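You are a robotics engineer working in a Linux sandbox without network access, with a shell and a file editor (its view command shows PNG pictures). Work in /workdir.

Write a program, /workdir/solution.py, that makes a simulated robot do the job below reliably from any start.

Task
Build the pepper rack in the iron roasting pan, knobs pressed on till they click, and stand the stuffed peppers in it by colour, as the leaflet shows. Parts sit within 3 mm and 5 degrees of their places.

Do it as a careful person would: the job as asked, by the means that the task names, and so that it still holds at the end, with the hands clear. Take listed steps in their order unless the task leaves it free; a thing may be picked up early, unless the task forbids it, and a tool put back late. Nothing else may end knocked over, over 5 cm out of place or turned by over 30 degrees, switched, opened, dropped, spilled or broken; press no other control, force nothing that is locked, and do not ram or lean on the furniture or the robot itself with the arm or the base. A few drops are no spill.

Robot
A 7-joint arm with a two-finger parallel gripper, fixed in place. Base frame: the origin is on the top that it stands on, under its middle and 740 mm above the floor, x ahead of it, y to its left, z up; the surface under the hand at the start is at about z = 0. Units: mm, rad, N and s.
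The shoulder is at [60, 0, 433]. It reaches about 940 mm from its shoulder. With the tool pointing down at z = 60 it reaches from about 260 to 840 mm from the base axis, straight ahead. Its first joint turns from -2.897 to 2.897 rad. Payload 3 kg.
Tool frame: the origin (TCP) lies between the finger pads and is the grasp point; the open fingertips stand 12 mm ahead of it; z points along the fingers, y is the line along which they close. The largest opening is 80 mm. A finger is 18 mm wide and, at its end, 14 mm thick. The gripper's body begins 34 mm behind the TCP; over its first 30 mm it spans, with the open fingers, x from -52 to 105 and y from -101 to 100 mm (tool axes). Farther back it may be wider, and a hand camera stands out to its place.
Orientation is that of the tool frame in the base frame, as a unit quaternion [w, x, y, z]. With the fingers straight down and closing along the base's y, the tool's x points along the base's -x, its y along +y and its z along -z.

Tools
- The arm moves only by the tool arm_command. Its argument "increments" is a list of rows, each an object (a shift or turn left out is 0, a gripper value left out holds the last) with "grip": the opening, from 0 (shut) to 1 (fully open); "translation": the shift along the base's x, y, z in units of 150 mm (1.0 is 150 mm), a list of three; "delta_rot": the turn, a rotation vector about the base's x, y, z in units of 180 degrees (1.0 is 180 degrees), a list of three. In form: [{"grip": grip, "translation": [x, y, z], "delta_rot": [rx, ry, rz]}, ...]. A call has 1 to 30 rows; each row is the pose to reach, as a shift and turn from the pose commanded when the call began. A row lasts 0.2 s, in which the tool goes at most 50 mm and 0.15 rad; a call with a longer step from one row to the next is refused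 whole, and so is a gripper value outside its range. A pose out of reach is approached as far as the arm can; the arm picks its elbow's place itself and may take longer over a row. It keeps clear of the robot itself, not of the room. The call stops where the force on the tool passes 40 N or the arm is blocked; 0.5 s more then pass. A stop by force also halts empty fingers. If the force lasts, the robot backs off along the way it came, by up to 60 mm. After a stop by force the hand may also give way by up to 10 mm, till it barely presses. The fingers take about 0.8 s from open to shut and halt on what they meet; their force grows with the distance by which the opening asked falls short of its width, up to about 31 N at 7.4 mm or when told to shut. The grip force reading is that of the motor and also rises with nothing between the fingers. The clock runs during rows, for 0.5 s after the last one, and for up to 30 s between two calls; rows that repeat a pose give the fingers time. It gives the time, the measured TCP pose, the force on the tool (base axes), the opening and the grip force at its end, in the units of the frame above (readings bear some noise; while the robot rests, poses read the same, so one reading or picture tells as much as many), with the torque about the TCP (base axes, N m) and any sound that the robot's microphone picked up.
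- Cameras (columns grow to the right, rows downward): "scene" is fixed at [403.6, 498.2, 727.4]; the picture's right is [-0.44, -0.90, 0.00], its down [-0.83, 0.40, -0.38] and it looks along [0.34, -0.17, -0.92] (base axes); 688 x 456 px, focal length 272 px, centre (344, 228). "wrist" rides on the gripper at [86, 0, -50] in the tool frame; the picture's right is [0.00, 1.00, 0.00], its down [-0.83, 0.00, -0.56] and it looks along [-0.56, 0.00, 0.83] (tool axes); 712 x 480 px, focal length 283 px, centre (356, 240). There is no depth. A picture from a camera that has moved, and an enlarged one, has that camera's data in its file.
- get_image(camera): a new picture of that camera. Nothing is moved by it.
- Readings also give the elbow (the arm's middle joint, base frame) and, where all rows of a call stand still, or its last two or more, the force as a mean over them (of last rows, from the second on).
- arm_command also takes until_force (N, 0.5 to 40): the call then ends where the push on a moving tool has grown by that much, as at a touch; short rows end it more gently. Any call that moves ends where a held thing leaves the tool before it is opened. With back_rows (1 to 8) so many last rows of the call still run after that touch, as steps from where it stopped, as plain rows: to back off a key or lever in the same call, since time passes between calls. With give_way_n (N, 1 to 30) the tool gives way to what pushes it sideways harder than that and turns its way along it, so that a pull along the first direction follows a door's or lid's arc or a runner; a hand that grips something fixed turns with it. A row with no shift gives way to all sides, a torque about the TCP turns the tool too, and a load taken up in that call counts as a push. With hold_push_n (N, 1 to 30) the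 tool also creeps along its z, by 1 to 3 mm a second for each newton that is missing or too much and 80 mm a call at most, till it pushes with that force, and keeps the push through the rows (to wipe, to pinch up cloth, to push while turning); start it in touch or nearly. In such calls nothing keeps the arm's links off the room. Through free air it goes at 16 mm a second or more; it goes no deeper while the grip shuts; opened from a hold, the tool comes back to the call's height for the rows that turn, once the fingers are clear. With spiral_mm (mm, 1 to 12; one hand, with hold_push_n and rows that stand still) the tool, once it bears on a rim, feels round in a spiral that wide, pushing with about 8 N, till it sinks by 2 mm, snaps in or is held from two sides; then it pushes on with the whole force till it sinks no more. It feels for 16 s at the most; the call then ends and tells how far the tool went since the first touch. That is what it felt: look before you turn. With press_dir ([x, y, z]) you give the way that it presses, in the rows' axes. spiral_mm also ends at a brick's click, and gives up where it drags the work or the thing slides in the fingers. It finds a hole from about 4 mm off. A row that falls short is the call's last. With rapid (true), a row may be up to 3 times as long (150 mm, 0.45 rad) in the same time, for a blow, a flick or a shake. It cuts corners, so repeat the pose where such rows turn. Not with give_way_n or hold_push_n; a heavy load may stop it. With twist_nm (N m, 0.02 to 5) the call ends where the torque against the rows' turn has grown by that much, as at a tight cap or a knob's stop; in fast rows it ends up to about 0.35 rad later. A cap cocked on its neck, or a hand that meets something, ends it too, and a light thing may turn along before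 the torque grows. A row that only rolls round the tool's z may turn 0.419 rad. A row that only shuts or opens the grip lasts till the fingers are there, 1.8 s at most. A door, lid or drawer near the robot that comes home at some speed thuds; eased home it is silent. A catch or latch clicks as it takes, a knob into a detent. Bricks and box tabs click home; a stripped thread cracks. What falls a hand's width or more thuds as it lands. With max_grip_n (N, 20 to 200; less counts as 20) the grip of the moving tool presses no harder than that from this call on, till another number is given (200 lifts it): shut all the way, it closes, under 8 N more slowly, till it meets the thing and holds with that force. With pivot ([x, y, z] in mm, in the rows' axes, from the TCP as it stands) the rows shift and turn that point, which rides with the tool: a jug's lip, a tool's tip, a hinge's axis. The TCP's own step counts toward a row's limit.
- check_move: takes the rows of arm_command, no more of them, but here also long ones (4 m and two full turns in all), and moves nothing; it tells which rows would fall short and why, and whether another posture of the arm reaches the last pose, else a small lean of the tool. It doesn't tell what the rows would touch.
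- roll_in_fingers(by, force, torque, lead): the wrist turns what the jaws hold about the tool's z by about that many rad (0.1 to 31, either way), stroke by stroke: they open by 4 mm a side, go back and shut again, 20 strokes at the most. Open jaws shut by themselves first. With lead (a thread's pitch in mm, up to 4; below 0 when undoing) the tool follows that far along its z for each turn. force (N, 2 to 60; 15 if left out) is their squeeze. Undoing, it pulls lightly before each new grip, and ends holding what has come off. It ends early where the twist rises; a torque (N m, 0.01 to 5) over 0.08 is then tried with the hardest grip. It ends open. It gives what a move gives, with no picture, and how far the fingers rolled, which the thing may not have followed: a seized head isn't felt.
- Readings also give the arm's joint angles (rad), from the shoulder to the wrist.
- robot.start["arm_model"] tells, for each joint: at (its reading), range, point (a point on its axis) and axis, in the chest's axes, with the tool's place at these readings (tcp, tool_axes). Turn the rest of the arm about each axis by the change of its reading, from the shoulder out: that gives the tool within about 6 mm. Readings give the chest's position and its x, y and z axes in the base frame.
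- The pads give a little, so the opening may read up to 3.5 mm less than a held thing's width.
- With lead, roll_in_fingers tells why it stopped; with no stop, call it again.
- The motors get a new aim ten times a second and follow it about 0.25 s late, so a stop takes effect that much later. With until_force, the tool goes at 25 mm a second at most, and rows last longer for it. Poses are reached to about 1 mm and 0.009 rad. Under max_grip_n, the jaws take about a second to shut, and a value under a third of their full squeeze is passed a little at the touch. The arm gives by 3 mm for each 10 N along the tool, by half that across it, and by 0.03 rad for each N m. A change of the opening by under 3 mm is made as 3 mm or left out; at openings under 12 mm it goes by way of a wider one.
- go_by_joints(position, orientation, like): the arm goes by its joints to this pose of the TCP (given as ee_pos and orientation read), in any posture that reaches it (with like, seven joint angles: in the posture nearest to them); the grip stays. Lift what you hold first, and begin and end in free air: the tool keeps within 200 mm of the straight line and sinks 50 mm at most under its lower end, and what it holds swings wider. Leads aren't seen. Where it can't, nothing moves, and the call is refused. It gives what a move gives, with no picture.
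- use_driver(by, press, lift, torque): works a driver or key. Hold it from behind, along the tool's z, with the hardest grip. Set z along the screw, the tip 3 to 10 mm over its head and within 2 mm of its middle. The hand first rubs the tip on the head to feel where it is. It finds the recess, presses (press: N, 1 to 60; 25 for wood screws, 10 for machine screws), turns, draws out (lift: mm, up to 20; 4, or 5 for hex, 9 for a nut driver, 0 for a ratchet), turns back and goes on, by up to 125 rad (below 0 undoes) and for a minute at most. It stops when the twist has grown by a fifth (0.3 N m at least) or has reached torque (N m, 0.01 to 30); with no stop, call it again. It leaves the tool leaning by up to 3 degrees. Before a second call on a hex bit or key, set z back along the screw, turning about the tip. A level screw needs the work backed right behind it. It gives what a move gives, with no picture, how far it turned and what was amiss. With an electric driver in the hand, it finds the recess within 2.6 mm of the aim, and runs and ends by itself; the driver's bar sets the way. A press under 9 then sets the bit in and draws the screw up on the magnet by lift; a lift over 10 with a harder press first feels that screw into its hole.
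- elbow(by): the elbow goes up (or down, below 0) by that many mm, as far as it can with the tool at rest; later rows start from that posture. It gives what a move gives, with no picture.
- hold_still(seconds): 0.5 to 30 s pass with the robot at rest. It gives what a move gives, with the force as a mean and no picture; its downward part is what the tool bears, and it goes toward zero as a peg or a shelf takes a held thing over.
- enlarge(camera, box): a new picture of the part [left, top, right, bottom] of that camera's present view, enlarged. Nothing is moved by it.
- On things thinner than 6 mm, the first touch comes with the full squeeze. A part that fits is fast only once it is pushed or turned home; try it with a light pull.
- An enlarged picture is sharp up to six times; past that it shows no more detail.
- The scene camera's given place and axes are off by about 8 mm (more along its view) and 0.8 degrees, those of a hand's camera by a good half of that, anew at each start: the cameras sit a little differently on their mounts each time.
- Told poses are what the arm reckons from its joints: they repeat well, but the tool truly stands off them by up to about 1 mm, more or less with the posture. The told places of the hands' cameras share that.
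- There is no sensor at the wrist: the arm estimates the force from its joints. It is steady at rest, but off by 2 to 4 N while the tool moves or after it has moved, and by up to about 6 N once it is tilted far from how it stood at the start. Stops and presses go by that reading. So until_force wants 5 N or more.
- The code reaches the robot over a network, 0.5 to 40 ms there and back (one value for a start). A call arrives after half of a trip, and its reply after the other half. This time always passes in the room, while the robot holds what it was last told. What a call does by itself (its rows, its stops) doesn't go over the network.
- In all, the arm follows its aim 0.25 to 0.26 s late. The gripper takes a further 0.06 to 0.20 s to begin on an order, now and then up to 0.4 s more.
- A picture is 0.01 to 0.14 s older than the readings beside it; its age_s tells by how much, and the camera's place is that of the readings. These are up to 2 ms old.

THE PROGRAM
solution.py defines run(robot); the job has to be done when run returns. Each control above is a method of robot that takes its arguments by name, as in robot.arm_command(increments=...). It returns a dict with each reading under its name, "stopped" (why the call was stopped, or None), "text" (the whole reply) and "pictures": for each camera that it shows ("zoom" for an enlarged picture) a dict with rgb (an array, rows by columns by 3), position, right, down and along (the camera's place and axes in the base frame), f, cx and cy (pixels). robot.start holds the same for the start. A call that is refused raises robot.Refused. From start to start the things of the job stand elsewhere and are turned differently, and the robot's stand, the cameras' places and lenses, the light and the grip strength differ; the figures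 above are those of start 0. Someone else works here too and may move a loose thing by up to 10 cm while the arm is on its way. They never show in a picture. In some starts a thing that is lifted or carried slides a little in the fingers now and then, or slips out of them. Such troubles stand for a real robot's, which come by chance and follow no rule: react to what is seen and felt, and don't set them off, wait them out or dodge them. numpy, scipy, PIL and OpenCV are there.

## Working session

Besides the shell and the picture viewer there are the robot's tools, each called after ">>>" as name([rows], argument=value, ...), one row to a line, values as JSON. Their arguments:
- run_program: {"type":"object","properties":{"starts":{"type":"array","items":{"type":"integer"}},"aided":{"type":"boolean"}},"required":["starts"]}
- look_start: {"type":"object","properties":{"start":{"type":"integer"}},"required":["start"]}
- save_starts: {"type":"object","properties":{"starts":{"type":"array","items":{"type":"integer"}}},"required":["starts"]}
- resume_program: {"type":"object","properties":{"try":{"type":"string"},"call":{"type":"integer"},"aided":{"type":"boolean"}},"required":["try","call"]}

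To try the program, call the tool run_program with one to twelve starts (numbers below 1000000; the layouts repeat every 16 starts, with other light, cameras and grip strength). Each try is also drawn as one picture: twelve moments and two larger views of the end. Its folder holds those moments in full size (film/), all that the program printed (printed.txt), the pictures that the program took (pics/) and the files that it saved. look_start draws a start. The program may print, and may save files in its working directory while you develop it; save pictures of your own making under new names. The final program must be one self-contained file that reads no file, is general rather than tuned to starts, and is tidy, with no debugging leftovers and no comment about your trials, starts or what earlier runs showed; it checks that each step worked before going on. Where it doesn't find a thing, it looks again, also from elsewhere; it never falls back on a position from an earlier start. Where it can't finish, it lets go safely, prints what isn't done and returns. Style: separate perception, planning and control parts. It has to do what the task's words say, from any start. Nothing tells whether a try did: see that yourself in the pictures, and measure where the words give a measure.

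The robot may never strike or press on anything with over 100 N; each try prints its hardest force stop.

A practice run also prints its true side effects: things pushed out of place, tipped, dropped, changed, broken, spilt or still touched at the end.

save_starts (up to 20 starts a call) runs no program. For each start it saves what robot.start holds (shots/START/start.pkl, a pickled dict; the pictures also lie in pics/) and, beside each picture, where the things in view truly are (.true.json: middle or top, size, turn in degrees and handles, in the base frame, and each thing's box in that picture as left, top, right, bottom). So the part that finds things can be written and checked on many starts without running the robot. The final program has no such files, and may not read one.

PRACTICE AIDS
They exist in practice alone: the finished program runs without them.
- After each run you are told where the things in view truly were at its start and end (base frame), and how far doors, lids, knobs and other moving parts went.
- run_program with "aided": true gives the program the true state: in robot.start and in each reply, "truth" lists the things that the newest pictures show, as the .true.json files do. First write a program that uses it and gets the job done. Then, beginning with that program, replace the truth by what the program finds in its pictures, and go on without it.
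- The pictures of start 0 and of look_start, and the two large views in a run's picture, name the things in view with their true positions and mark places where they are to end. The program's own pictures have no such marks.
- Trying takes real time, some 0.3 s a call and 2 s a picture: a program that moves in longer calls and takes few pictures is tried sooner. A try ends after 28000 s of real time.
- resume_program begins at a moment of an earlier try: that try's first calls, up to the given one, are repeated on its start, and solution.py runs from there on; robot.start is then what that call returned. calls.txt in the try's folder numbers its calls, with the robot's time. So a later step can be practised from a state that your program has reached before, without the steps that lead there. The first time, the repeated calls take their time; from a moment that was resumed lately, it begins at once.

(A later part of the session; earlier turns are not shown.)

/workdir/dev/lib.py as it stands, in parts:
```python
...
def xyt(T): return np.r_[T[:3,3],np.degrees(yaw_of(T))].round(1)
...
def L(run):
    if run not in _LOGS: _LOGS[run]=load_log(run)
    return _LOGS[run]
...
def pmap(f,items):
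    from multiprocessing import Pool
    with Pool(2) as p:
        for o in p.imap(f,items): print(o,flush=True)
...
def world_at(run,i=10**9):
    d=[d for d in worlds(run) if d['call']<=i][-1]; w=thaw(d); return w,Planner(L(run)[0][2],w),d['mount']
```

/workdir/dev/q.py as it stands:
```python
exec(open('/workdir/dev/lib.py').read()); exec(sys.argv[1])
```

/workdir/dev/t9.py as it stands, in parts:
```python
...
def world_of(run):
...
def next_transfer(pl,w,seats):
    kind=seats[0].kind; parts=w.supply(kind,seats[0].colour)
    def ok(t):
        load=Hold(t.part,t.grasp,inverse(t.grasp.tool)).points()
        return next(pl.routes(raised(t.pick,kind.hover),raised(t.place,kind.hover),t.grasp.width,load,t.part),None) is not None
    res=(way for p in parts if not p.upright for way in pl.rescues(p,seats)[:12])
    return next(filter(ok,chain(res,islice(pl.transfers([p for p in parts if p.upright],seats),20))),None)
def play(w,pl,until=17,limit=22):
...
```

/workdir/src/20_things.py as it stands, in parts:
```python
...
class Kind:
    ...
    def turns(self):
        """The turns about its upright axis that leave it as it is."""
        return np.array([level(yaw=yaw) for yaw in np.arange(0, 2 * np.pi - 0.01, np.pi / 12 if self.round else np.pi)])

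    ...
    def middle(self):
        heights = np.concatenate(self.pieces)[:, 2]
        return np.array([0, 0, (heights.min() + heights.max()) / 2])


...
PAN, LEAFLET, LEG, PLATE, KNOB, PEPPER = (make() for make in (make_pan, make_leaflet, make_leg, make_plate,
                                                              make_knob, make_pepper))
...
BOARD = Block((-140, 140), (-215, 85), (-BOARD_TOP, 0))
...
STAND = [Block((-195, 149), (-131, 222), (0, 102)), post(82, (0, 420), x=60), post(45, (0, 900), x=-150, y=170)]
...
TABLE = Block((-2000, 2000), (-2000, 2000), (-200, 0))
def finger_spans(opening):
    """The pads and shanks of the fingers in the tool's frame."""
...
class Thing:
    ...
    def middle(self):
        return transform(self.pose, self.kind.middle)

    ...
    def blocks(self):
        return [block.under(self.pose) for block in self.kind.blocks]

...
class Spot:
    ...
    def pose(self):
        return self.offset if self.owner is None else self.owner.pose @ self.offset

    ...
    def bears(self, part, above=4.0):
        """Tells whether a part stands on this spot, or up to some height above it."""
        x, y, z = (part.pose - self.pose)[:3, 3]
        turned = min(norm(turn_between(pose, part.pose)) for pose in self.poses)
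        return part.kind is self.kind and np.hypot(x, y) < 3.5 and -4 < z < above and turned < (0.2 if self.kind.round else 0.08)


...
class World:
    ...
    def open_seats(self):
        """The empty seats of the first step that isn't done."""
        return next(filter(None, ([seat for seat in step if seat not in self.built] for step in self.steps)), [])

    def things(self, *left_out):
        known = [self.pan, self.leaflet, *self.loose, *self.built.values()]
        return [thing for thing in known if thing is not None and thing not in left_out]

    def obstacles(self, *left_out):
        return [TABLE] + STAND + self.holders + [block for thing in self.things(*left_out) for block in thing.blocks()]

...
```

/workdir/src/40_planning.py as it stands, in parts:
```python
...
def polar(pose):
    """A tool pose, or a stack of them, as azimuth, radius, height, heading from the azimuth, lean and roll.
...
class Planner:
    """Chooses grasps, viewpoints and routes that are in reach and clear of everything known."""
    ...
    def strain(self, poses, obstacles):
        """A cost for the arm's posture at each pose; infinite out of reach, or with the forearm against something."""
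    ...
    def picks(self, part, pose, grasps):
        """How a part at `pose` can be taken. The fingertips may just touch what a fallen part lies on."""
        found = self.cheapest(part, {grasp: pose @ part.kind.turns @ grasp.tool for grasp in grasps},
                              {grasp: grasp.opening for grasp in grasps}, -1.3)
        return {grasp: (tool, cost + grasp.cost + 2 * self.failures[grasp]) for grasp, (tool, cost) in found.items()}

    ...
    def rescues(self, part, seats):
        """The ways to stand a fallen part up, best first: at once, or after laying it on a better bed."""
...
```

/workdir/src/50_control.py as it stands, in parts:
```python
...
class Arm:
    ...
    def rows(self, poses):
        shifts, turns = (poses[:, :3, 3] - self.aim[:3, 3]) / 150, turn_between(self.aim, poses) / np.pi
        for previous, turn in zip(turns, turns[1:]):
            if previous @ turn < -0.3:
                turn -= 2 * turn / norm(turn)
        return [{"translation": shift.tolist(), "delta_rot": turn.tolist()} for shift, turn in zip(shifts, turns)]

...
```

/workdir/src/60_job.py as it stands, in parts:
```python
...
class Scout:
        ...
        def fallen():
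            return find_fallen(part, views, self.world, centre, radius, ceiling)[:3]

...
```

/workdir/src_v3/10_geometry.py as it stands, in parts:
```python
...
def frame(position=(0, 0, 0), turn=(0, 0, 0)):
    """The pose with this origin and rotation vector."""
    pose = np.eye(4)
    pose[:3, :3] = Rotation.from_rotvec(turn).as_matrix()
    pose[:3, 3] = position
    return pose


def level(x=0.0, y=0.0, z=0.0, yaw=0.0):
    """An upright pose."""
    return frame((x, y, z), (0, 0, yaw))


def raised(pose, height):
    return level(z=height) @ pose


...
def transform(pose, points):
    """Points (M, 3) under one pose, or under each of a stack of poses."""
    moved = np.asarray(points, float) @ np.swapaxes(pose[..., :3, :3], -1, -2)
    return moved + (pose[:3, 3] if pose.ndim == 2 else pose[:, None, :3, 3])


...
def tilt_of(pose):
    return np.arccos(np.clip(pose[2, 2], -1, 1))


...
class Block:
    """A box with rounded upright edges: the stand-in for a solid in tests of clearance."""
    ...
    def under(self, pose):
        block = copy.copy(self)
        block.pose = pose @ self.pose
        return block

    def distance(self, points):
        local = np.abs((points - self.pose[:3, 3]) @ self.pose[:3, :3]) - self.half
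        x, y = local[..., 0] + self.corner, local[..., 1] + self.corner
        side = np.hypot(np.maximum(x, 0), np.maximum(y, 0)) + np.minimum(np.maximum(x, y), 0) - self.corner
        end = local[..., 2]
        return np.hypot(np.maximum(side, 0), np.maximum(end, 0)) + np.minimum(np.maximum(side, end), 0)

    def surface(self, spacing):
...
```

View /workdir/m0.png

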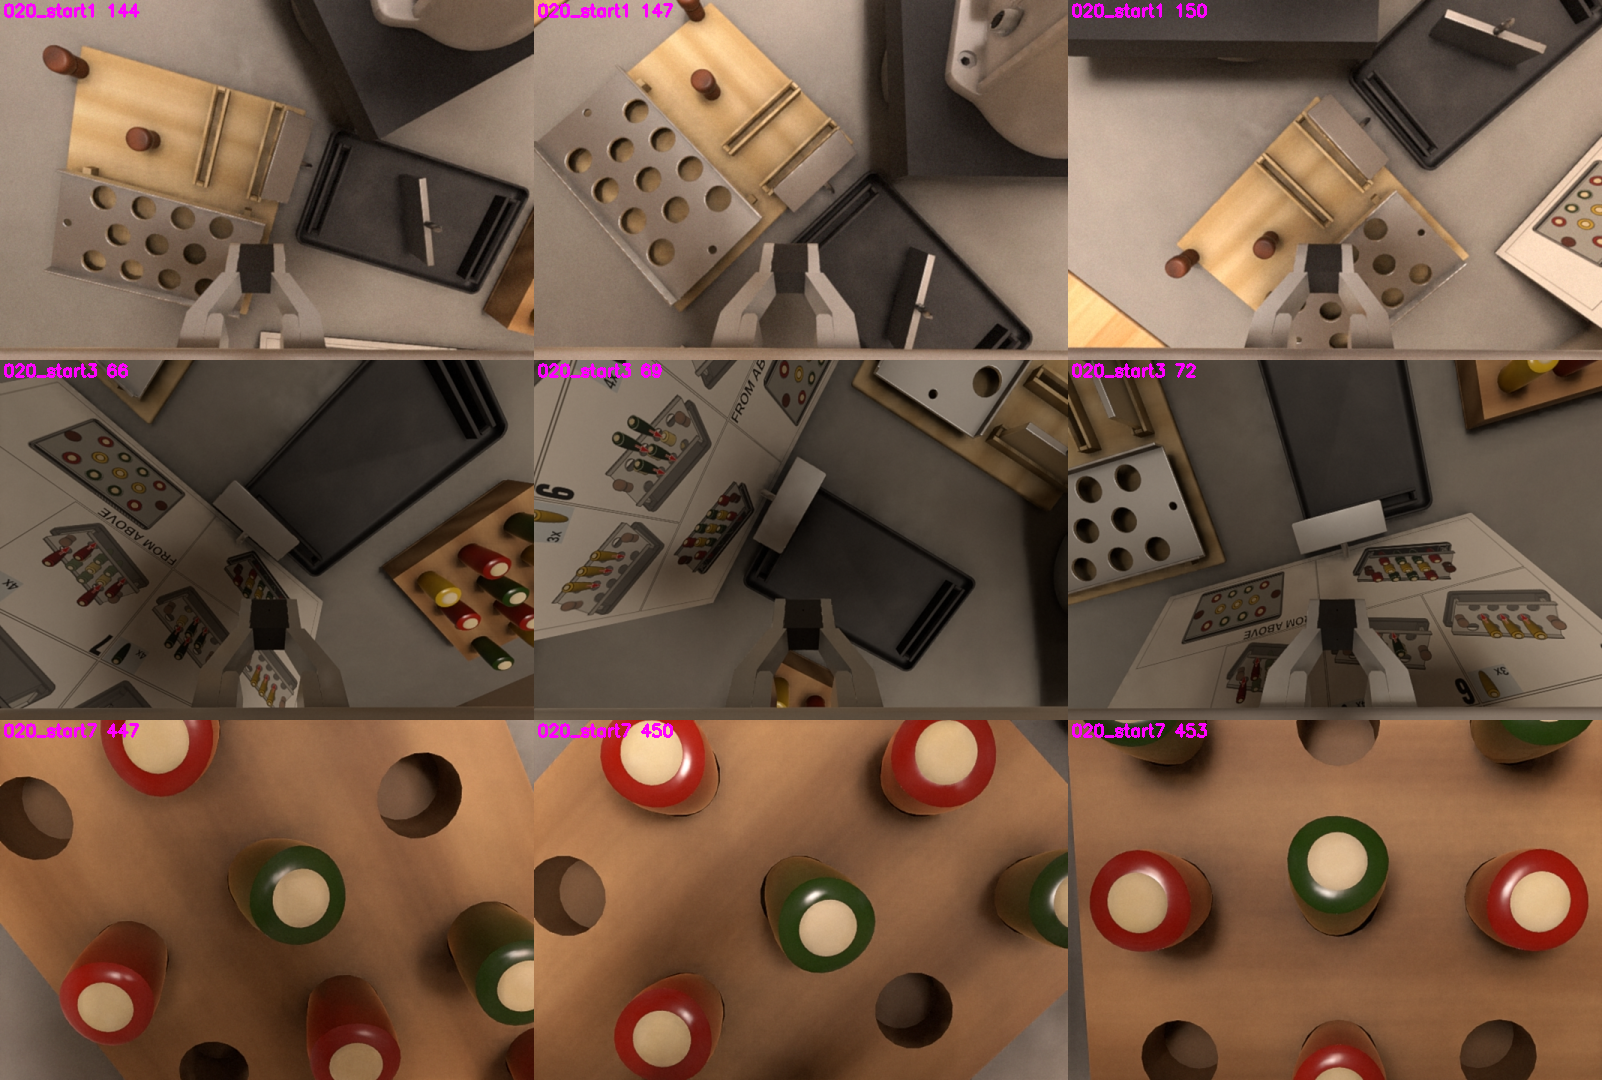

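```bash
cd /workdir && python dev/q.py "
run='020_start11'; w,pl,m=world_at(run,117); ims=[]
print(xyt(w.pan.pose),truth_at(run,0,'pan'))
for i in (160,196,329,333):
    v=view_at(run,i,m); v2=v.without(w.screens(w.pan),15)
    ims.append(label(draw(v2,[(PAN.edges,w.pan.pose)]),i))
sheet(ims,2)
"
```

```text
[ 303.5  201.     0.  -166.3] [('iron roasting pan', [304.0, 201.0, 10.0, -166.0, 0.0])]
```

View /workdir/m0.png

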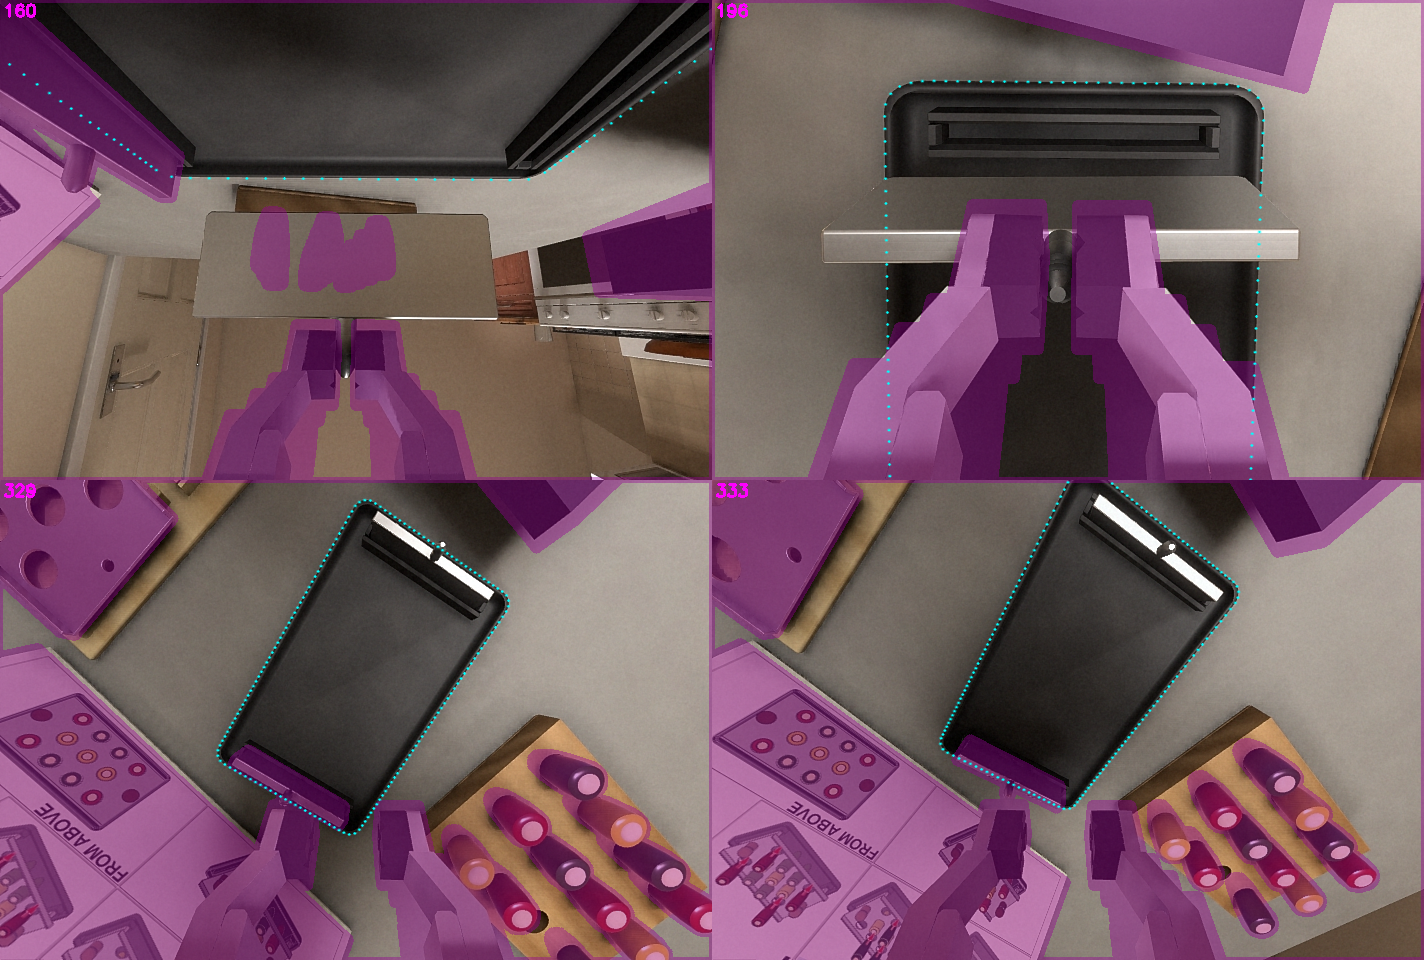

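```bash
cd /workdir && cat > dev/t12.py <<'EOF'
exec(open('/workdir/dev/lib.py').read())
def why(pl,w,part,grasps,top=14):
    obs=w.obstacles(part); rows=[]
    names={id(TABLE):'table',**{id(b):'stand%d'%i for i,b in enumerate(STAND)},**{id(b):'holder%d'%i for i,b in enumerate(w.holders)}}
    obs=[TABLE]+STAND+w.holders; lab=[names[id(b)] for b in obs]
    for t in w.things(part):
        for j,b in enumerate(t.blocks()): obs.append(b); lab.append(t.kind.name+str(j))
    for g in grasps:
        for T in part.pose@part.kind.turns@g.tool:
            p=polar(T)
            if abs(p[4])>1.75 or abs(p[5])>0.9: continue
            F=transform(T,np.concatenate([Block(*s).surface(7) for s in finger_spans(g.opening)])); H=transform(T,pl.hand)
            f=np.array([b.distance(F).min() for b in obs]); h=np.array([b.distance(H).min() for b in obs])
            st=[pl.strain(raised(T,z)[None],obs)[0] for z in (0,70)]
            rows.append((min(f.min()-1,h.min()-6),f'g{g.tool[:3,3].round()} w{g.width} head/lean/roll {np.degrees(p[3:]).round()} fing {f.min():.1f} {lab[f.argmin()]} hand {h.min():.1f} {lab[h.argmin()]} strain {np.round(st,1)}'))
    for r in sorted(rows,key=lambda r:-r[0])[:top]: print('  ',r[1])
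if __name__=='__main__':
    for run in sys.argv[1:]:
        w,pl,m=world_at(run); part=next(p for p in w.loose if not p.upright)
        print(run,part.middle.round(),np.degrees(tilt_of(part.pose)).round(),'picks',len(pl.picks(part,part.pose,part.kind.fallen.grasps)),'rescues',len(pl.rescues(part,w.open_seats())),xyt(w.leaflet.pose))
        why(pl,w,part,part.kind.fallen.grasps)
EOF
python dev/t12.py 020_start1 020_start3 | cut -c1-170
```

```text
020_start1 [ 137. -194.   15.] 114.0 picks 0 rescues 0 [ 460.4 -190.2    0.  -126.1]
   g[12. 38. 20.] w40 head/lean/roll [199.  13.  24.] fing -3.8 leg0 hand -0.2 leg1 strain [0.1 0.3]
   g[ 9. 38. 20.] w40 head/lean/roll [199.  -2.  24.] fing -3.9 leg0 hand -1.1 leg1 strain [0.1 0.3]
   g[ 9. 20. 20.] w40 head/lean/roll [201.  -2.  24.] fing -4.0 leg0 hand -1.2 leg1 strain [0.1 0.5]
   g[12. 38. 20.] w40 head/lean/roll [199.  -2.  24.] fing -3.0 leg0 hand -1.6 leg1 strain [0.1 0.3]
   g[13. 38. 20.] w40 head/lean/roll [199.  23.  24.] fing -4.0 leg0 hand -1.7 leg0 strain [0. 0.]
   g[12. 20. 20.] w40 head/lean/roll [200.  -2.  24.] fing -3.1 leg0 hand -1.8 leg1 strain [0.1 0.6]
   g[13. 20. 20.] w40 head/lean/roll [200.  23.  24.] fing -3.9 leg0 hand -1.9 leg0 strain [0.  0.3]
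   g[ 13. -20.  20.] w40 head/lean/roll [205.  23.  24.] fing -3.6 leg0 hand -2.2 leg0 strain [0.  0.9]
   g[13. 38. 20.] w40 head/lean/roll [ 19. -40. -24.] fing -3.4 pan4 hand -2.3 leg0 strain [0. 0.]
   g[12. 38. 20.] w40 head/lean/roll [199. -17.  24.] fing -3.8 leg0 hand -2.5 leg1 strain [inf 0.7]
   g[13. 38. 20.] w40 head/lean/roll [ 19. -28. -24.] fing -3.9 leg0 hand -2.9 leg0 strain [0. 0.]
   g[12. 20. 20.] w40 head/lean/roll [200.  13.  24.] fing -3.7 leg0 hand -3.1 leg1 strain [0.1 0.5]
   g[13. 20. 20.] w40 head/lean/roll [ 20. -28. -24.] fing -3.8 leg0 hand -3.1 leg0 strain [0. 0.]
   g[ 13. -20.  20.] w40 head/lean/roll [ 25. -28. -24.] fing -3.9 leg0 hand -3.4 leg0 strain [0.  0.7]
020_start3 [ 441. -203.   24.] 91.0 picks 0 rescues 0 [ 424.8 -245.9    0.  -134.5]
   g[ 9.  0. 48.] w8 head/lean/roll [164. -23.  -0.] fing -1.6 leaflet0 hand -11.7 leaflet0 strain [inf  1.]
   g[ 8.  0. 53.] w8 head/lean/roll [164.   9.  -0.] fing -4.1 leaflet0 hand -11.7 leaflet0 strain [0. 0.]
   g[ 9.  0. 53.] w8 head/lean/roll [164.   9.  -0.] fing -3.5 leaflet0 hand -12.2 leaflet0 strain [0. 0.]
   g[10.  0. 52.] w8 head/lean/roll [164.   1.  -0.] fing -3.3 leaflet0 hand -12.3 leaflet0 strain [0. 0.]
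   g[ 8.  0. 50.] w8 head/lean/roll [164.  -7.  -0.] fing -3.8 leaflet0 hand -12.8 leaflet0 strain [0. 0.]
   g[12. 38. 20.] w40 head/lean/roll [78.  0.  1.] fing -0.4 leaflet0 hand -12.9 leaflet0 strain [0. 0.]
   g[12. 38. 20.] w40 head/lean/roll [-102.   -0.   -1.] fing -0.4 leaflet0 hand -12.9 leaflet0 strain [0. 0.]
   g[ 7.  0. 48.] w8 head/lean/roll [164. -23.  -0.] fing -2.8 leaflet0 hand -12.9 leaflet0 strain [inf  1.]
   g[ 8.  0. 52.] w8 head/lean/roll [164.   1.  -0.] fing -4.0 leaflet0 hand -13.0 leaflet0 strain [0. 0.]
   g[12. 20. 20.] w40 head/lean/roll [-105.   -0.   -1.] fing -0.6 leaflet0 hand -13.1 leaflet0 strain [0. 0.]
   g[12. 20. 20.] w40 head/lean/roll [75.  0.  1.] fing -0.6 leaflet0 hand -13.1 leaflet0 strain [0. 0.]
   g[ 8.  0. 49.] w8 head/lean/roll [164. -15.  -0.] fing -3.4 leaflet0 hand -13.5 leaflet0 strain [0.3 0.1]
   g[12. 20. 20.] w40 head/lean/roll [ 75. -15.   1.] fing -1.5 leaflet0 hand -13.5 leaflet0 strain [0.1 0. ]
   g[12. 20. 20.] w40 head/lean/roll [-105.   15.   -1.] fing -1.5 leaflet0 hand -13.5 leaflet0 strain [1.7 1.7]
```

```bash
cd /workdir && cat dev/t10.py; python dev/q.py "
exec(open('dev/t12.py').read().split('if __name__')[0])
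w,pl,m=world_at('020_start1',161); part=next(p for p in w.loose if not p.upright); print([(p.kind.name,p.middle.round()) for p in w.loose if p.kind is LEG])
print(len(pl.picks(part,part.pose,LEG.fallen.grasps)),len(pl.rescues(part,w.open_seats())))
why(pl,w,part,LEG.fallen.grasps,8)
for r in ['015_start11','017_start1','017_start11','020_start1']: truth_moves(r,'leg',12); print()
" | cut -c1-170 | tail -52
```

```text
exec(open('/workdir/dev/t9.py').read().split('def one')[0])
def fresh(run,built):
    w=world_of(run); pl=Planner(L(run)[0][2],w)
    for seat in [s for st in w.steps for s in st][:built]:
        ps=w.supply(seat.kind,seat.colour) or w.supply(seat.kind)
        if ps: w.loose.remove(ps[0])
        w.built[seat]=Thing(seat.kind,seat.pose,seat.colour)
    return w,pl
def one(a):
    run,case=a; rng=np.random.default_rng(abs(hash(run[-2:]))%1000); out=[]
    for k in range(2):
        t0=time.time()
        if case=='leg':
            w,pl=fresh(run,0); p=w.supply(LEG)[k]; p.pose=p.pose@level(yaw=np.pi*rng.integers(2))@frame((-9,0,17.8),(0,np.radians(106),0)); n=1
            w.loose=[q for q in w.loose if q.kind is not LEG or q is p]
        elif case in('knob','knobU'):
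            w,pl=fresh(run,3); p=w.supply(KNOB)[0]; w.loose=[q for q in w.loose if q.kind is not KNOB or q is p]
            p.pose=level(*p.pose[:3,3],rng.uniform(0,6.3))@(KNOB.fallen.lying if case=='knob' else end_for_end(16.2)); p.pose=tidied(KNOB,p.pose); n=4
        else:
            m=int(rng.integers(5,15)); w,pl=fresh(run,m); seats=w.open_seats(); ps=w.supply(PEPPER,seats[0].colour)
            if not ps: continue
            p=ps[0]; w.loose=[q for q in w.loose if q.colour!=p.colour or q is p]; n=m+1
            for _ in range(500):
                p.pose=level(*(w.pan.middle[:2]+rng.normal(size=2)*120),0,rng.uniform(0,6.3))@PEPPER.fallen.lying
                if clearance(np.concatenate(p.pieces())[None],w.obstacles(p)[1:])[0]>15: break
        o=play(w,pl,n,4); out.append(' '.join(o)+f' {time.time()-t0:.0f}s')
    return f'{run} {case} '+' | '.join(out)
if __name__=='__main__': pmap(one,[(r,c) for c in sys.argv[1].split(',') for r in (sys.argv[2:] or ['016_start1','016_start2','014_start3','016_start22','016_start11','016_start12','015_start7','014_start15'])])
[('leg', array([277., -94.,  35.])), ('leg', array([ 137., -194.,   15.]))]
1 0
   g[12. 38. 20.] w40 head/lean/roll [199.  -2.  24.] fing 0.2 pan4 hand 15.7 pan4 strain [0.1 0.3]
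   g[12. 20. 20.] w40 head/lean/roll [200.  -2.  24.] fing -0.2 pan4 hand 4.4 stand0 strain [0.1 0.6]
   g[13. 38. 20.] w40 head/lean/roll [ 19. -28. -24.] fing -0.9 pan4 hand 4.2 pan4 strain [0. 0.]
   g[13. 20. 20.] w40 head/lean/roll [200.  23.  24.] fing -1.2 pan4 hand 6.2 pan4 strain [0.  0.3]
   g[12. 38. 20.] w40 head/lean/roll [199. -17.  24.] fing -1.3 pan4 hand 7.0 stand0 strain [inf 0.7]
   g[13. 38. 20.] w40 head/lean/roll [199.  23.  24.] fing -1.3 pan4 hand 6.6 pan4 strain [0. 0.]
   g[12. 20. 20.] w40 head/lean/roll [200.  13.  24.] fing -1.4 pan4 hand 9.9 pan4 strain [0.1 0.5]
   g[ 9. 20. 20.] w40 head/lean/roll [201.  -2.  24.] fing -1.4 pan4 hand 5.1 stand0 strain [0.1 0.5]
  55 rack leg [235. -95.  62. -90.   0.]
  56 rack leg [236. -95. 108. -90.   0.]
  59 rack leg [413. 228. 105.  14.   0.]
  63 rack leg [415. 228.  63.  14.   0.]
  66 rack leg [415. 228.  35.  14.   1.]
  81 rack leg [415. 227.  59.  14.   0.]
  85 rack leg [194. 173. 105.  13.   0.]
  88 rack leg [193. 174.  62.  14.   0.]
  91 rack leg [193. 174.  35.  14.   0.]
  104 rack leg [235. -25.  61. -90.   0.]

  63 rack leg [  64. -269.   63. -135.    0.]
  64 rack leg [  84. -251.   19.   45.  106.]
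  98 rack leg [ 114. -220.   62. -135.    0.]
  99 rack leg [ 114. -220.  108. -135.    0.]
  101 rack leg [ 361.  -16.  105. -137.    0.]
  105 rack leg [ 361.  -17.   63. -137.    0.]
  108 rack leg [ 362.  -17.   35. -137.    0.]

  55 rack leg [236. -95.  62. -90.   0.]
  56 rack leg [236. -95. 108. -90.   0.]
  58 rack leg [ 254. -123.   19.   90.  106.]
  142 rack leg [236. -24.  62. -90.   1.]
  143 rack leg [236. -24. 108. -90.   1.]
  145 rack leg [413. 228. 105.  14.   1.]
  149 rack leg [414. 227.  63.  13.   1.]
  152 rack leg [414. 228.  35.  14.   0.]

  61 rack leg [  64. -269.   55. -135.    1.]
  62 rack leg [  65. -269.  108. -135.    1.]
  63 rack leg [ 346.  -97.  108. -137.    0.]
  64 rack leg [ 333.  -85.   42. -137.    8.]
  100 rack leg [ 333.  -85.   59. -137.    8.]
  101 rack leg [ 333.  -85.  112. -137.    8.]
  103 rack leg [ 277.  -95.  108. -107.    0.]
  106 rack leg [ 278.  -94.   64. -107.    0.]
  109 rack leg [ 278.  -95.   35. -107.    0.]
  133 rack leg [ 114. -220.   55. -135.    0.]
  134 rack leg [ 138. -194.   14.   45.  112.]
  171 rack leg [ 277.  -95.   52. -107.    0.]
```

```bash
cd /workdir && cat > dev/t13.py <<'EOF'
exec(open('/workdir/dev/t9.py').read().split('def one')[0])
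LAY=['016_start1','016_start2','014_start3','014_start5','016_start22','015_start7','016_start24','014_start10','016_start11','016_start12','015_start14','014_start15','014_start0']
def toppled(w,p,side,along,yaw):
    base=p.pose@level(0,along,0,np.pi*side+yaw)
    tip=transform(base,(56,0,-4)); on=w.holders and BOARD.under(w.board).distance(tip)<0
    off,z,tilt=(27,11,106) if on else (35,6,112)
    return base@frame((off,0,z),(0,np.radians(tilt),0))@level(z=-30)
def one(a):
    run,k,side=a; rng=np.random.default_rng([int(run.split('start')[1]),k,side,SEED]); t0=time.time()
    w=world_of(run); pl=Planner(L(run)[0][2],w); pre=play(w,pl,k,3) if k else []
    t=next_transfer(pl,w,w.open_seats()); p=t.part
    if not any(s.bears(p) for s in w.homes): return f'{run} {k} {side} skip'
    p.pose=toppled(w,p,side,rng.uniform(-18,18),rng.normal()*0.03)
    n=len(pl.picks(p,p.pose,LEG.fallen.grasps))
    o=play(w,pl,2,7)
    return f'{run} {k} {side} picks {n} '+' '.join(o)+f' {time.time()-t0:.0f}s'
SEED=0
if __name__=='__main__': pmap(one,[(r,k,s) for r in (sys.argv[1:] or LAY) for k in (0,1) for s in (0,1)])
EOF
OMP_NUM_THREADS=1 timeout 570 python dev/t13.py > /tmp/t13.txt 2>&1; cut -c1-150 /tmp/t13.txt
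```

```text
016_start1 0 0 picks 27 B11[-30,-30,z20w40c3] 3[-48,42,z57w8c1] 3 15s
016_start1 0 1 picks 0 3 B13[-8,-24,z48w8c5] S3[-48,42,z57w8c1] 5 18s
016_start1 1 0 picks 12 B12[-0,-0,z20w40c2] S4[16,-74,z54w8c2] 3 14s
016_start1 1 1 picks 2 B18[-0,-0,z20w40c2] S6[-40,50,z56w8c1] 3 12s
016_start2 0 0 picks 0 3 B18[-30,-30,z20w40c3] S9[16,-74,z54w8c4] 4 13s
016_start2 0 1 picks 16 B11[-15,-15,z20w40c3] S2[-48,42,z57w8c1] 3 3 16s
016_start2 1 0 picks 2 B15[-30,-30,z20w40c3] 7[24,-66,z55w8c2] 12s
016_start2 1 1 picks 6 B10[-30,-30,z20w40c3] S2[-48,42,z57w8c1] 3 12s
014_start3 0 0 picks 3 B11[-30,-30,z20w40c4] S2[-48,42,z57w8c1] 4 3 13s
014_start3 0 1 picks 0 3 leg NONE 9s
014_start3 1 0 picks 4 B10[-30,-30,z20w40c3] S2[-48,42,z57w8c1] 3 12s
014_start3 1 1 picks 8 B12[-30,-30,z20w40c3] S2[-48,42,z57w8c1] 3 12s
014_start5 0 0 picks 12 B12[-30,-30,z20w40c4] S3[-48,42,z57w8c1] 5 3 15s
014_start5 0 1 picks 0 3 B15[-30,-30,z20w40c3] S7[-40,50,z56w8c1] 5 14s
014_start5 1 0 picks 13 B10[-30,-30,z20w40c3] S3[24,-66,z55w8c2] 3 13s
014_start5 1 1 picks 0 leg NONE 2s
016_start22 0 0 picks 2 B12[-8,-24,z48w8c5] S2[24,-66,z55w8c2] 4 1 16s
016_start22 0 1 picks 4 B12[-30,-30,z20w40c4] S3[24,-66,z55w8c2] 4 1 16s
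016_start22 1 0 picks 5 B12[-15,-15,z20w40c3] S2[-48,42,z57w8c1] 1 16s
016_start22 1 1 picks 46 B8[0,0,z20w40c1] S2[-48,42,z57w8c1] 1 19s
015_start7 0 0 picks 15 B11[-30,-30,z20w40c3] S4[24,-66,z55w8c2] 4 3 16s
015_start7 0 1 picks 0 3 B22[-30,-30,z20w40c3] B10[-30,-30,z20w40c3] S4[24,-66,z55w8c2] 4 24s
015_start7 1 0 picks 4 B11[-30,-30,z20w40c3] 4[24,-66,z55w8c2] 13s
015_start7 1 1 picks 7 B14[15,15,z20w40c3] S3[-48,42,z57w8c1] 3 13s
016_start24 0 0 picks 0 3 B12[-30,-30,z20w40c3] S4[24,-66,z55w8c2] 3 13s
016_start24 0 1 picks 20 B8[0,0,z20w40c2] S2[-48,42,z57w8c1] 3 3 18s
016_start24 1 0 picks 5 B11[-30,-30,z20w40c3] S2[-48,42,z57w8c1] 1 15s
016_start24 1 1 picks 47 B8[0,0,z20w40c2] S2[-48,42,z57w8c1] 1 18s
014_start10 0 0 picks 0 3 1 3s
014_start10 0 1 picks 2 B11[6,-16,z49w8c5] S2[16,-74,z54w8c2] 3 1 14s
014_start10 1 0 picks 0 1 3s
014_start10 1 1 picks 10 B10[-2,-24,z48w8c5] S2[16,-74,z54w8c2] 1 18s
016_start11 0 0 picks 0 3 leg NONE 3s
016_start11 0 1 picks 0 3 B15[-30,-30,z20w40c3] S4[-48,42,z57w8c1] 6 12s
016_start11 1 0 picks 3 B16[-30,-30,z20w40c3] S6[-40,50,z56w8c1] 6 12s
016_start11 1 1 picks 2 B15[-30,-30,z20w40c4] S4[-48,42,z57w8c1] 6 12s
016_start12 0 0 picks 0 2 B12[8,-8,z50w8c4] S3[24,-66,z55w8c2] 4 14s
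016_start12 0 1 picks 2 B13[15,15,z20w40c4] 2[-48,42,z57w8c1] 2 14s
016_start12 1 0 picks 20 B9[0,0,z20w40c2] S2[-48,42,z57w8c1] 2 15s
016_start12 1 1 picks 15 B10[-15,-15,z20w40c3] S2[-48,42,z57w8c1] 2 15s
015_start14 0 0 picks 14 B10[-0,-0,z20w40c3] S3[24,-66,z55w8c2] 5 3 15s
015_start14 0 1 picks 1 B16[-8,-24,z48w8c8] S3[24,-66,z55w8c2] 5 3 16s
015_start14 1 0 picks 8 B10[-30,-30,z20w40c3] S3[24,-66,z55w8c2] 3 13s
015_start14 1 1 picks 8 B12[-15,-15,z20w40c4] S3[-48,42,z57w8c1] 3 12s
014_start15 0 0 picks 0 3 leg NONE 2s
014_start15 0 1 picks 0 3 leg NONE 11s
014_start15 1 0 picks 1 B19[-42,-42,z20w40c5] S7[-40,50,z56w8c1] 4 13s
014_start15 1 1 picks 2 leg NONE 12s
014_start0 0 0 picks 0 3 B11[-30,-30,z20w40c3] S3[24,-66,z55w8c2] 3 14s
014_start0 0 1 picks 26 B8[0,0,z20w40c2] S2[-48,42,z57w8c1] 3 3 18s
014_start0 1 0 picks 4 B9[-0,-0,z20w40c3] S2[-48,42,z57w8c1] 1 14s
014_start0 1 1 picks 46 B8[0,0,z20w40c1] S2[-48,42,z57w8c1] 1 17s
```

```bash
cd /workdir && cat > dev/t14.py <<'EOF'
exec(open('/workdir/dev/t13.py').read().split("if __name__")[0])
exec(open('/workdir/dev/t12.py').read().split('if __name__')[0].split('\n',1)[1])
for run,k,side in eval(sys.argv[1]):
    rng=np.random.default_rng([int(run.split('start')[1]),k,side,SEED])
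    w=world_of(run); pl=Planner(L(run)[0][2],w); pre=play(w,pl,k,3) if k else []
    t=next_transfer(pl,w,w.open_seats()); p=t.part
    p.pose=toppled(w,p,side,rng.uniform(-18,18),rng.normal()*0.03)
    if k==0: play(w,pl,1,2)
    print(run,k,side,p.middle.round(),np.degrees(tilt_of(p.pose)).round(),[q.middle.round() for q in w.built.values()],len(pl.picks(p,p.pose,LEG.fallen.grasps))); why(pl,w,p,LEG.fallen.grasps,5)
EOF
OMP_NUM_THREADS=1 python dev/t14.py "[('014_start3',0,1),('014_start5',1,1),('016_start11',0,0),('014_start15',0,0),('014_start15',0,1),('014_start15',1,1)]" | cut -c1-150
```

```text
014_start3 0 1 [ 111. -208.   19.] 106.0 [array([293.,   4.,  35.])] 11
   g[12. 20. 20.] w40 head/lean/roll [211.  -0.  16.] fing 1.6 holder3 hand 16.5 stand0 strain [0.1 0.2]
   g[12. 38. 20.] w40 head/lean/roll [209.  -0.  16.] fing 1.5 holder3 hand 20.8 plate2 strain [0.1 0.1]
   g[13. 20. 20.] w40 head/lean/roll [ 31. -30. -16.] fing 1.2 holder15 hand 10.1 plate2 strain [0.  0.1]
   g[ 13. -20.  20.] w40 head/lean/roll [ 36. -30. -16.] fing 1.2 holder15 hand 5.9 stand0 strain [0.  0.7]
   g[12. 38. 20.] w40 head/lean/roll [209.  15.  16.] fing 0.7 holder15 hand 10.4 plate2 strain [0.1 0.4]
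014_start5 1 1 [249. -90.  14.] 112.0 [array([282., 186.,  35.])] 0
   g[  9. -38.  20.] w40 head/lean/roll [215.  -0.  22.] fing -3.2 pan2 hand 2.7 pan3 strain [0.1 1.2]
   g[  9. -20.  20.] w40 head/lean/roll [212.  -0.  22.] fing -3.5 pan2 hand 2.4 pan3 strain [0.1 1. ]
   g[ 12. -38.  20.] w40 head/lean/roll [214.  15.  22.] fing -3.7 pan2 hand 3.7 pan3 strain [0.1 1.2]
   g[ 13. -38.  20.] w40 head/lean/roll [ 34. -30. -22.] fing -4.0 pan2 hand 3.2 stand0 strain [0.  0.9]
   g[ 9. 20. 20.] w40 head/lean/roll [ 26.   0. -22.] fing -4.1 pan2 hand 2.0 stand0 strain [1.6 0.4]
016_start11 0 0 [ 224. -122.   19.] 106.0 [array([414., 228.,  35.])] 0
   g[ 12. -38.  20.] w40 head/lean/roll [212.   0. -16.] fing 2.5 holder15 hand 4.6 knob0 strain [1.6 inf]
   g[ 12. -38.  20.] w40 head/lean/roll [212. -15. -16.] fing -1.0 knob0 hand 3.9 knob0 strain [inf inf]
   g[12. 20. 20.] w40 head/lean/roll [221.  15. -16.] fing 0.7 holder15 hand 3.9 knob0 strain [1.5 inf]
   g[13. 38. 20.] w40 head/lean/roll [-135.   25.  -16.] fing 1.4 holder15 hand 3.9 knob0 strain [1.6 inf]
   g[  9. -38.  20.] w40 head/lean/roll [212.   0. -16.] fing 0.1 holder15 hand 3.1 knob0 strain [1.6 inf]
014_start15 0 0 [ 224. -123.   19.] 106.0 [array([266.,  65.,  35.])] 0
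   g[ 12. -38.  20.] w40 head/lean/roll [212.  15. -16.] fing 0.4 knob0 hand 4.2 plate2 strain [1.6 inf]
   g[ 12. -38.  20.] w40 head/lean/roll [ 32. -15.  16.] fing 0.4 knob0 hand 4.2 plate2 strain [0.  0.8]
   g[12. 20. 20.] w40 head/lean/roll [222.  15. -16.] fing 0.7 holder15 hand 3.1 knob0 strain [1.5 inf]
   g[10.  0. 52.] w8 head/lean/roll [134.  16.   0.] fing -2.3 knob0 hand 4.7 stand0 strain [inf 0.7]
   g[13. 38. 20.] w40 head/lean/roll [ 46. -30.  16.] fing 1.2 holder15 hand 2.1 knob0 strain [0. 1.]
014_start15 0 1 [231. -69.  19.] 106.0 [array([266.,  65.,  35.])] 14
   g[12. 38. 20.] w40 head/lean/roll [199.  -0.  16.] fing 2.5 holder15 hand 13.2 plate2 strain [0.1 0.5]
   g[12. 20. 20.] w40 head/lean/roll [201.  -0.  16.] fing 2.3 holder3 hand 22.6 pan2 strain [0.1 0.7]
   g[ 12. -20.  20.] w40 head/lean/roll [206.  -0.  16.] fing 1.5 holder3 hand 9.9 stand0 strain [inf 1.2]
   g[13. 20. 20.] w40 head/lean/roll [ 21. -30. -16.] fing 1.2 holder15 hand 7.9 plate2 strain [0.  0.5]
   g[13. 38. 20.] w40 head/lean/roll [ 19. -30. -16.] fing 1.2 holder15 hand 6.2 plate2 strain [0.  0.2]
014_start15 1 1 [226.   9.  14.] 112.0 [array([263., 293.,  35.])] 2
   g[12. 38. 20.] w40 head/lean/roll [179.  -0.  22.] fing -0.1 pan2 hand 16.5 pan2 strain [0.1 0.9]
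   g[12. 20. 20.] w40 head/lean/roll [179.  -0.  22.] fing -0.1 pan2 hand 16.6 pan2 strain [0.1 1.1]
   g[ 12. -20.  20.] w40 head/lean/roll [179.  -0.  22.] fing -0.1 pan2 hand 4.7 pan3 strain [0.1 inf]
   g[13. 38. 20.] w40 head/lean/roll [179.  25.  22.] fing -1.3 pan2 hand 4.3 plate0 strain [0.  0.5]
   g[13. 20. 20.] w40 head/lean/roll [ -1. -30. -22.] fing -1.4 pan2 hand 3.8 pan2 strain [0.  0.6]
```

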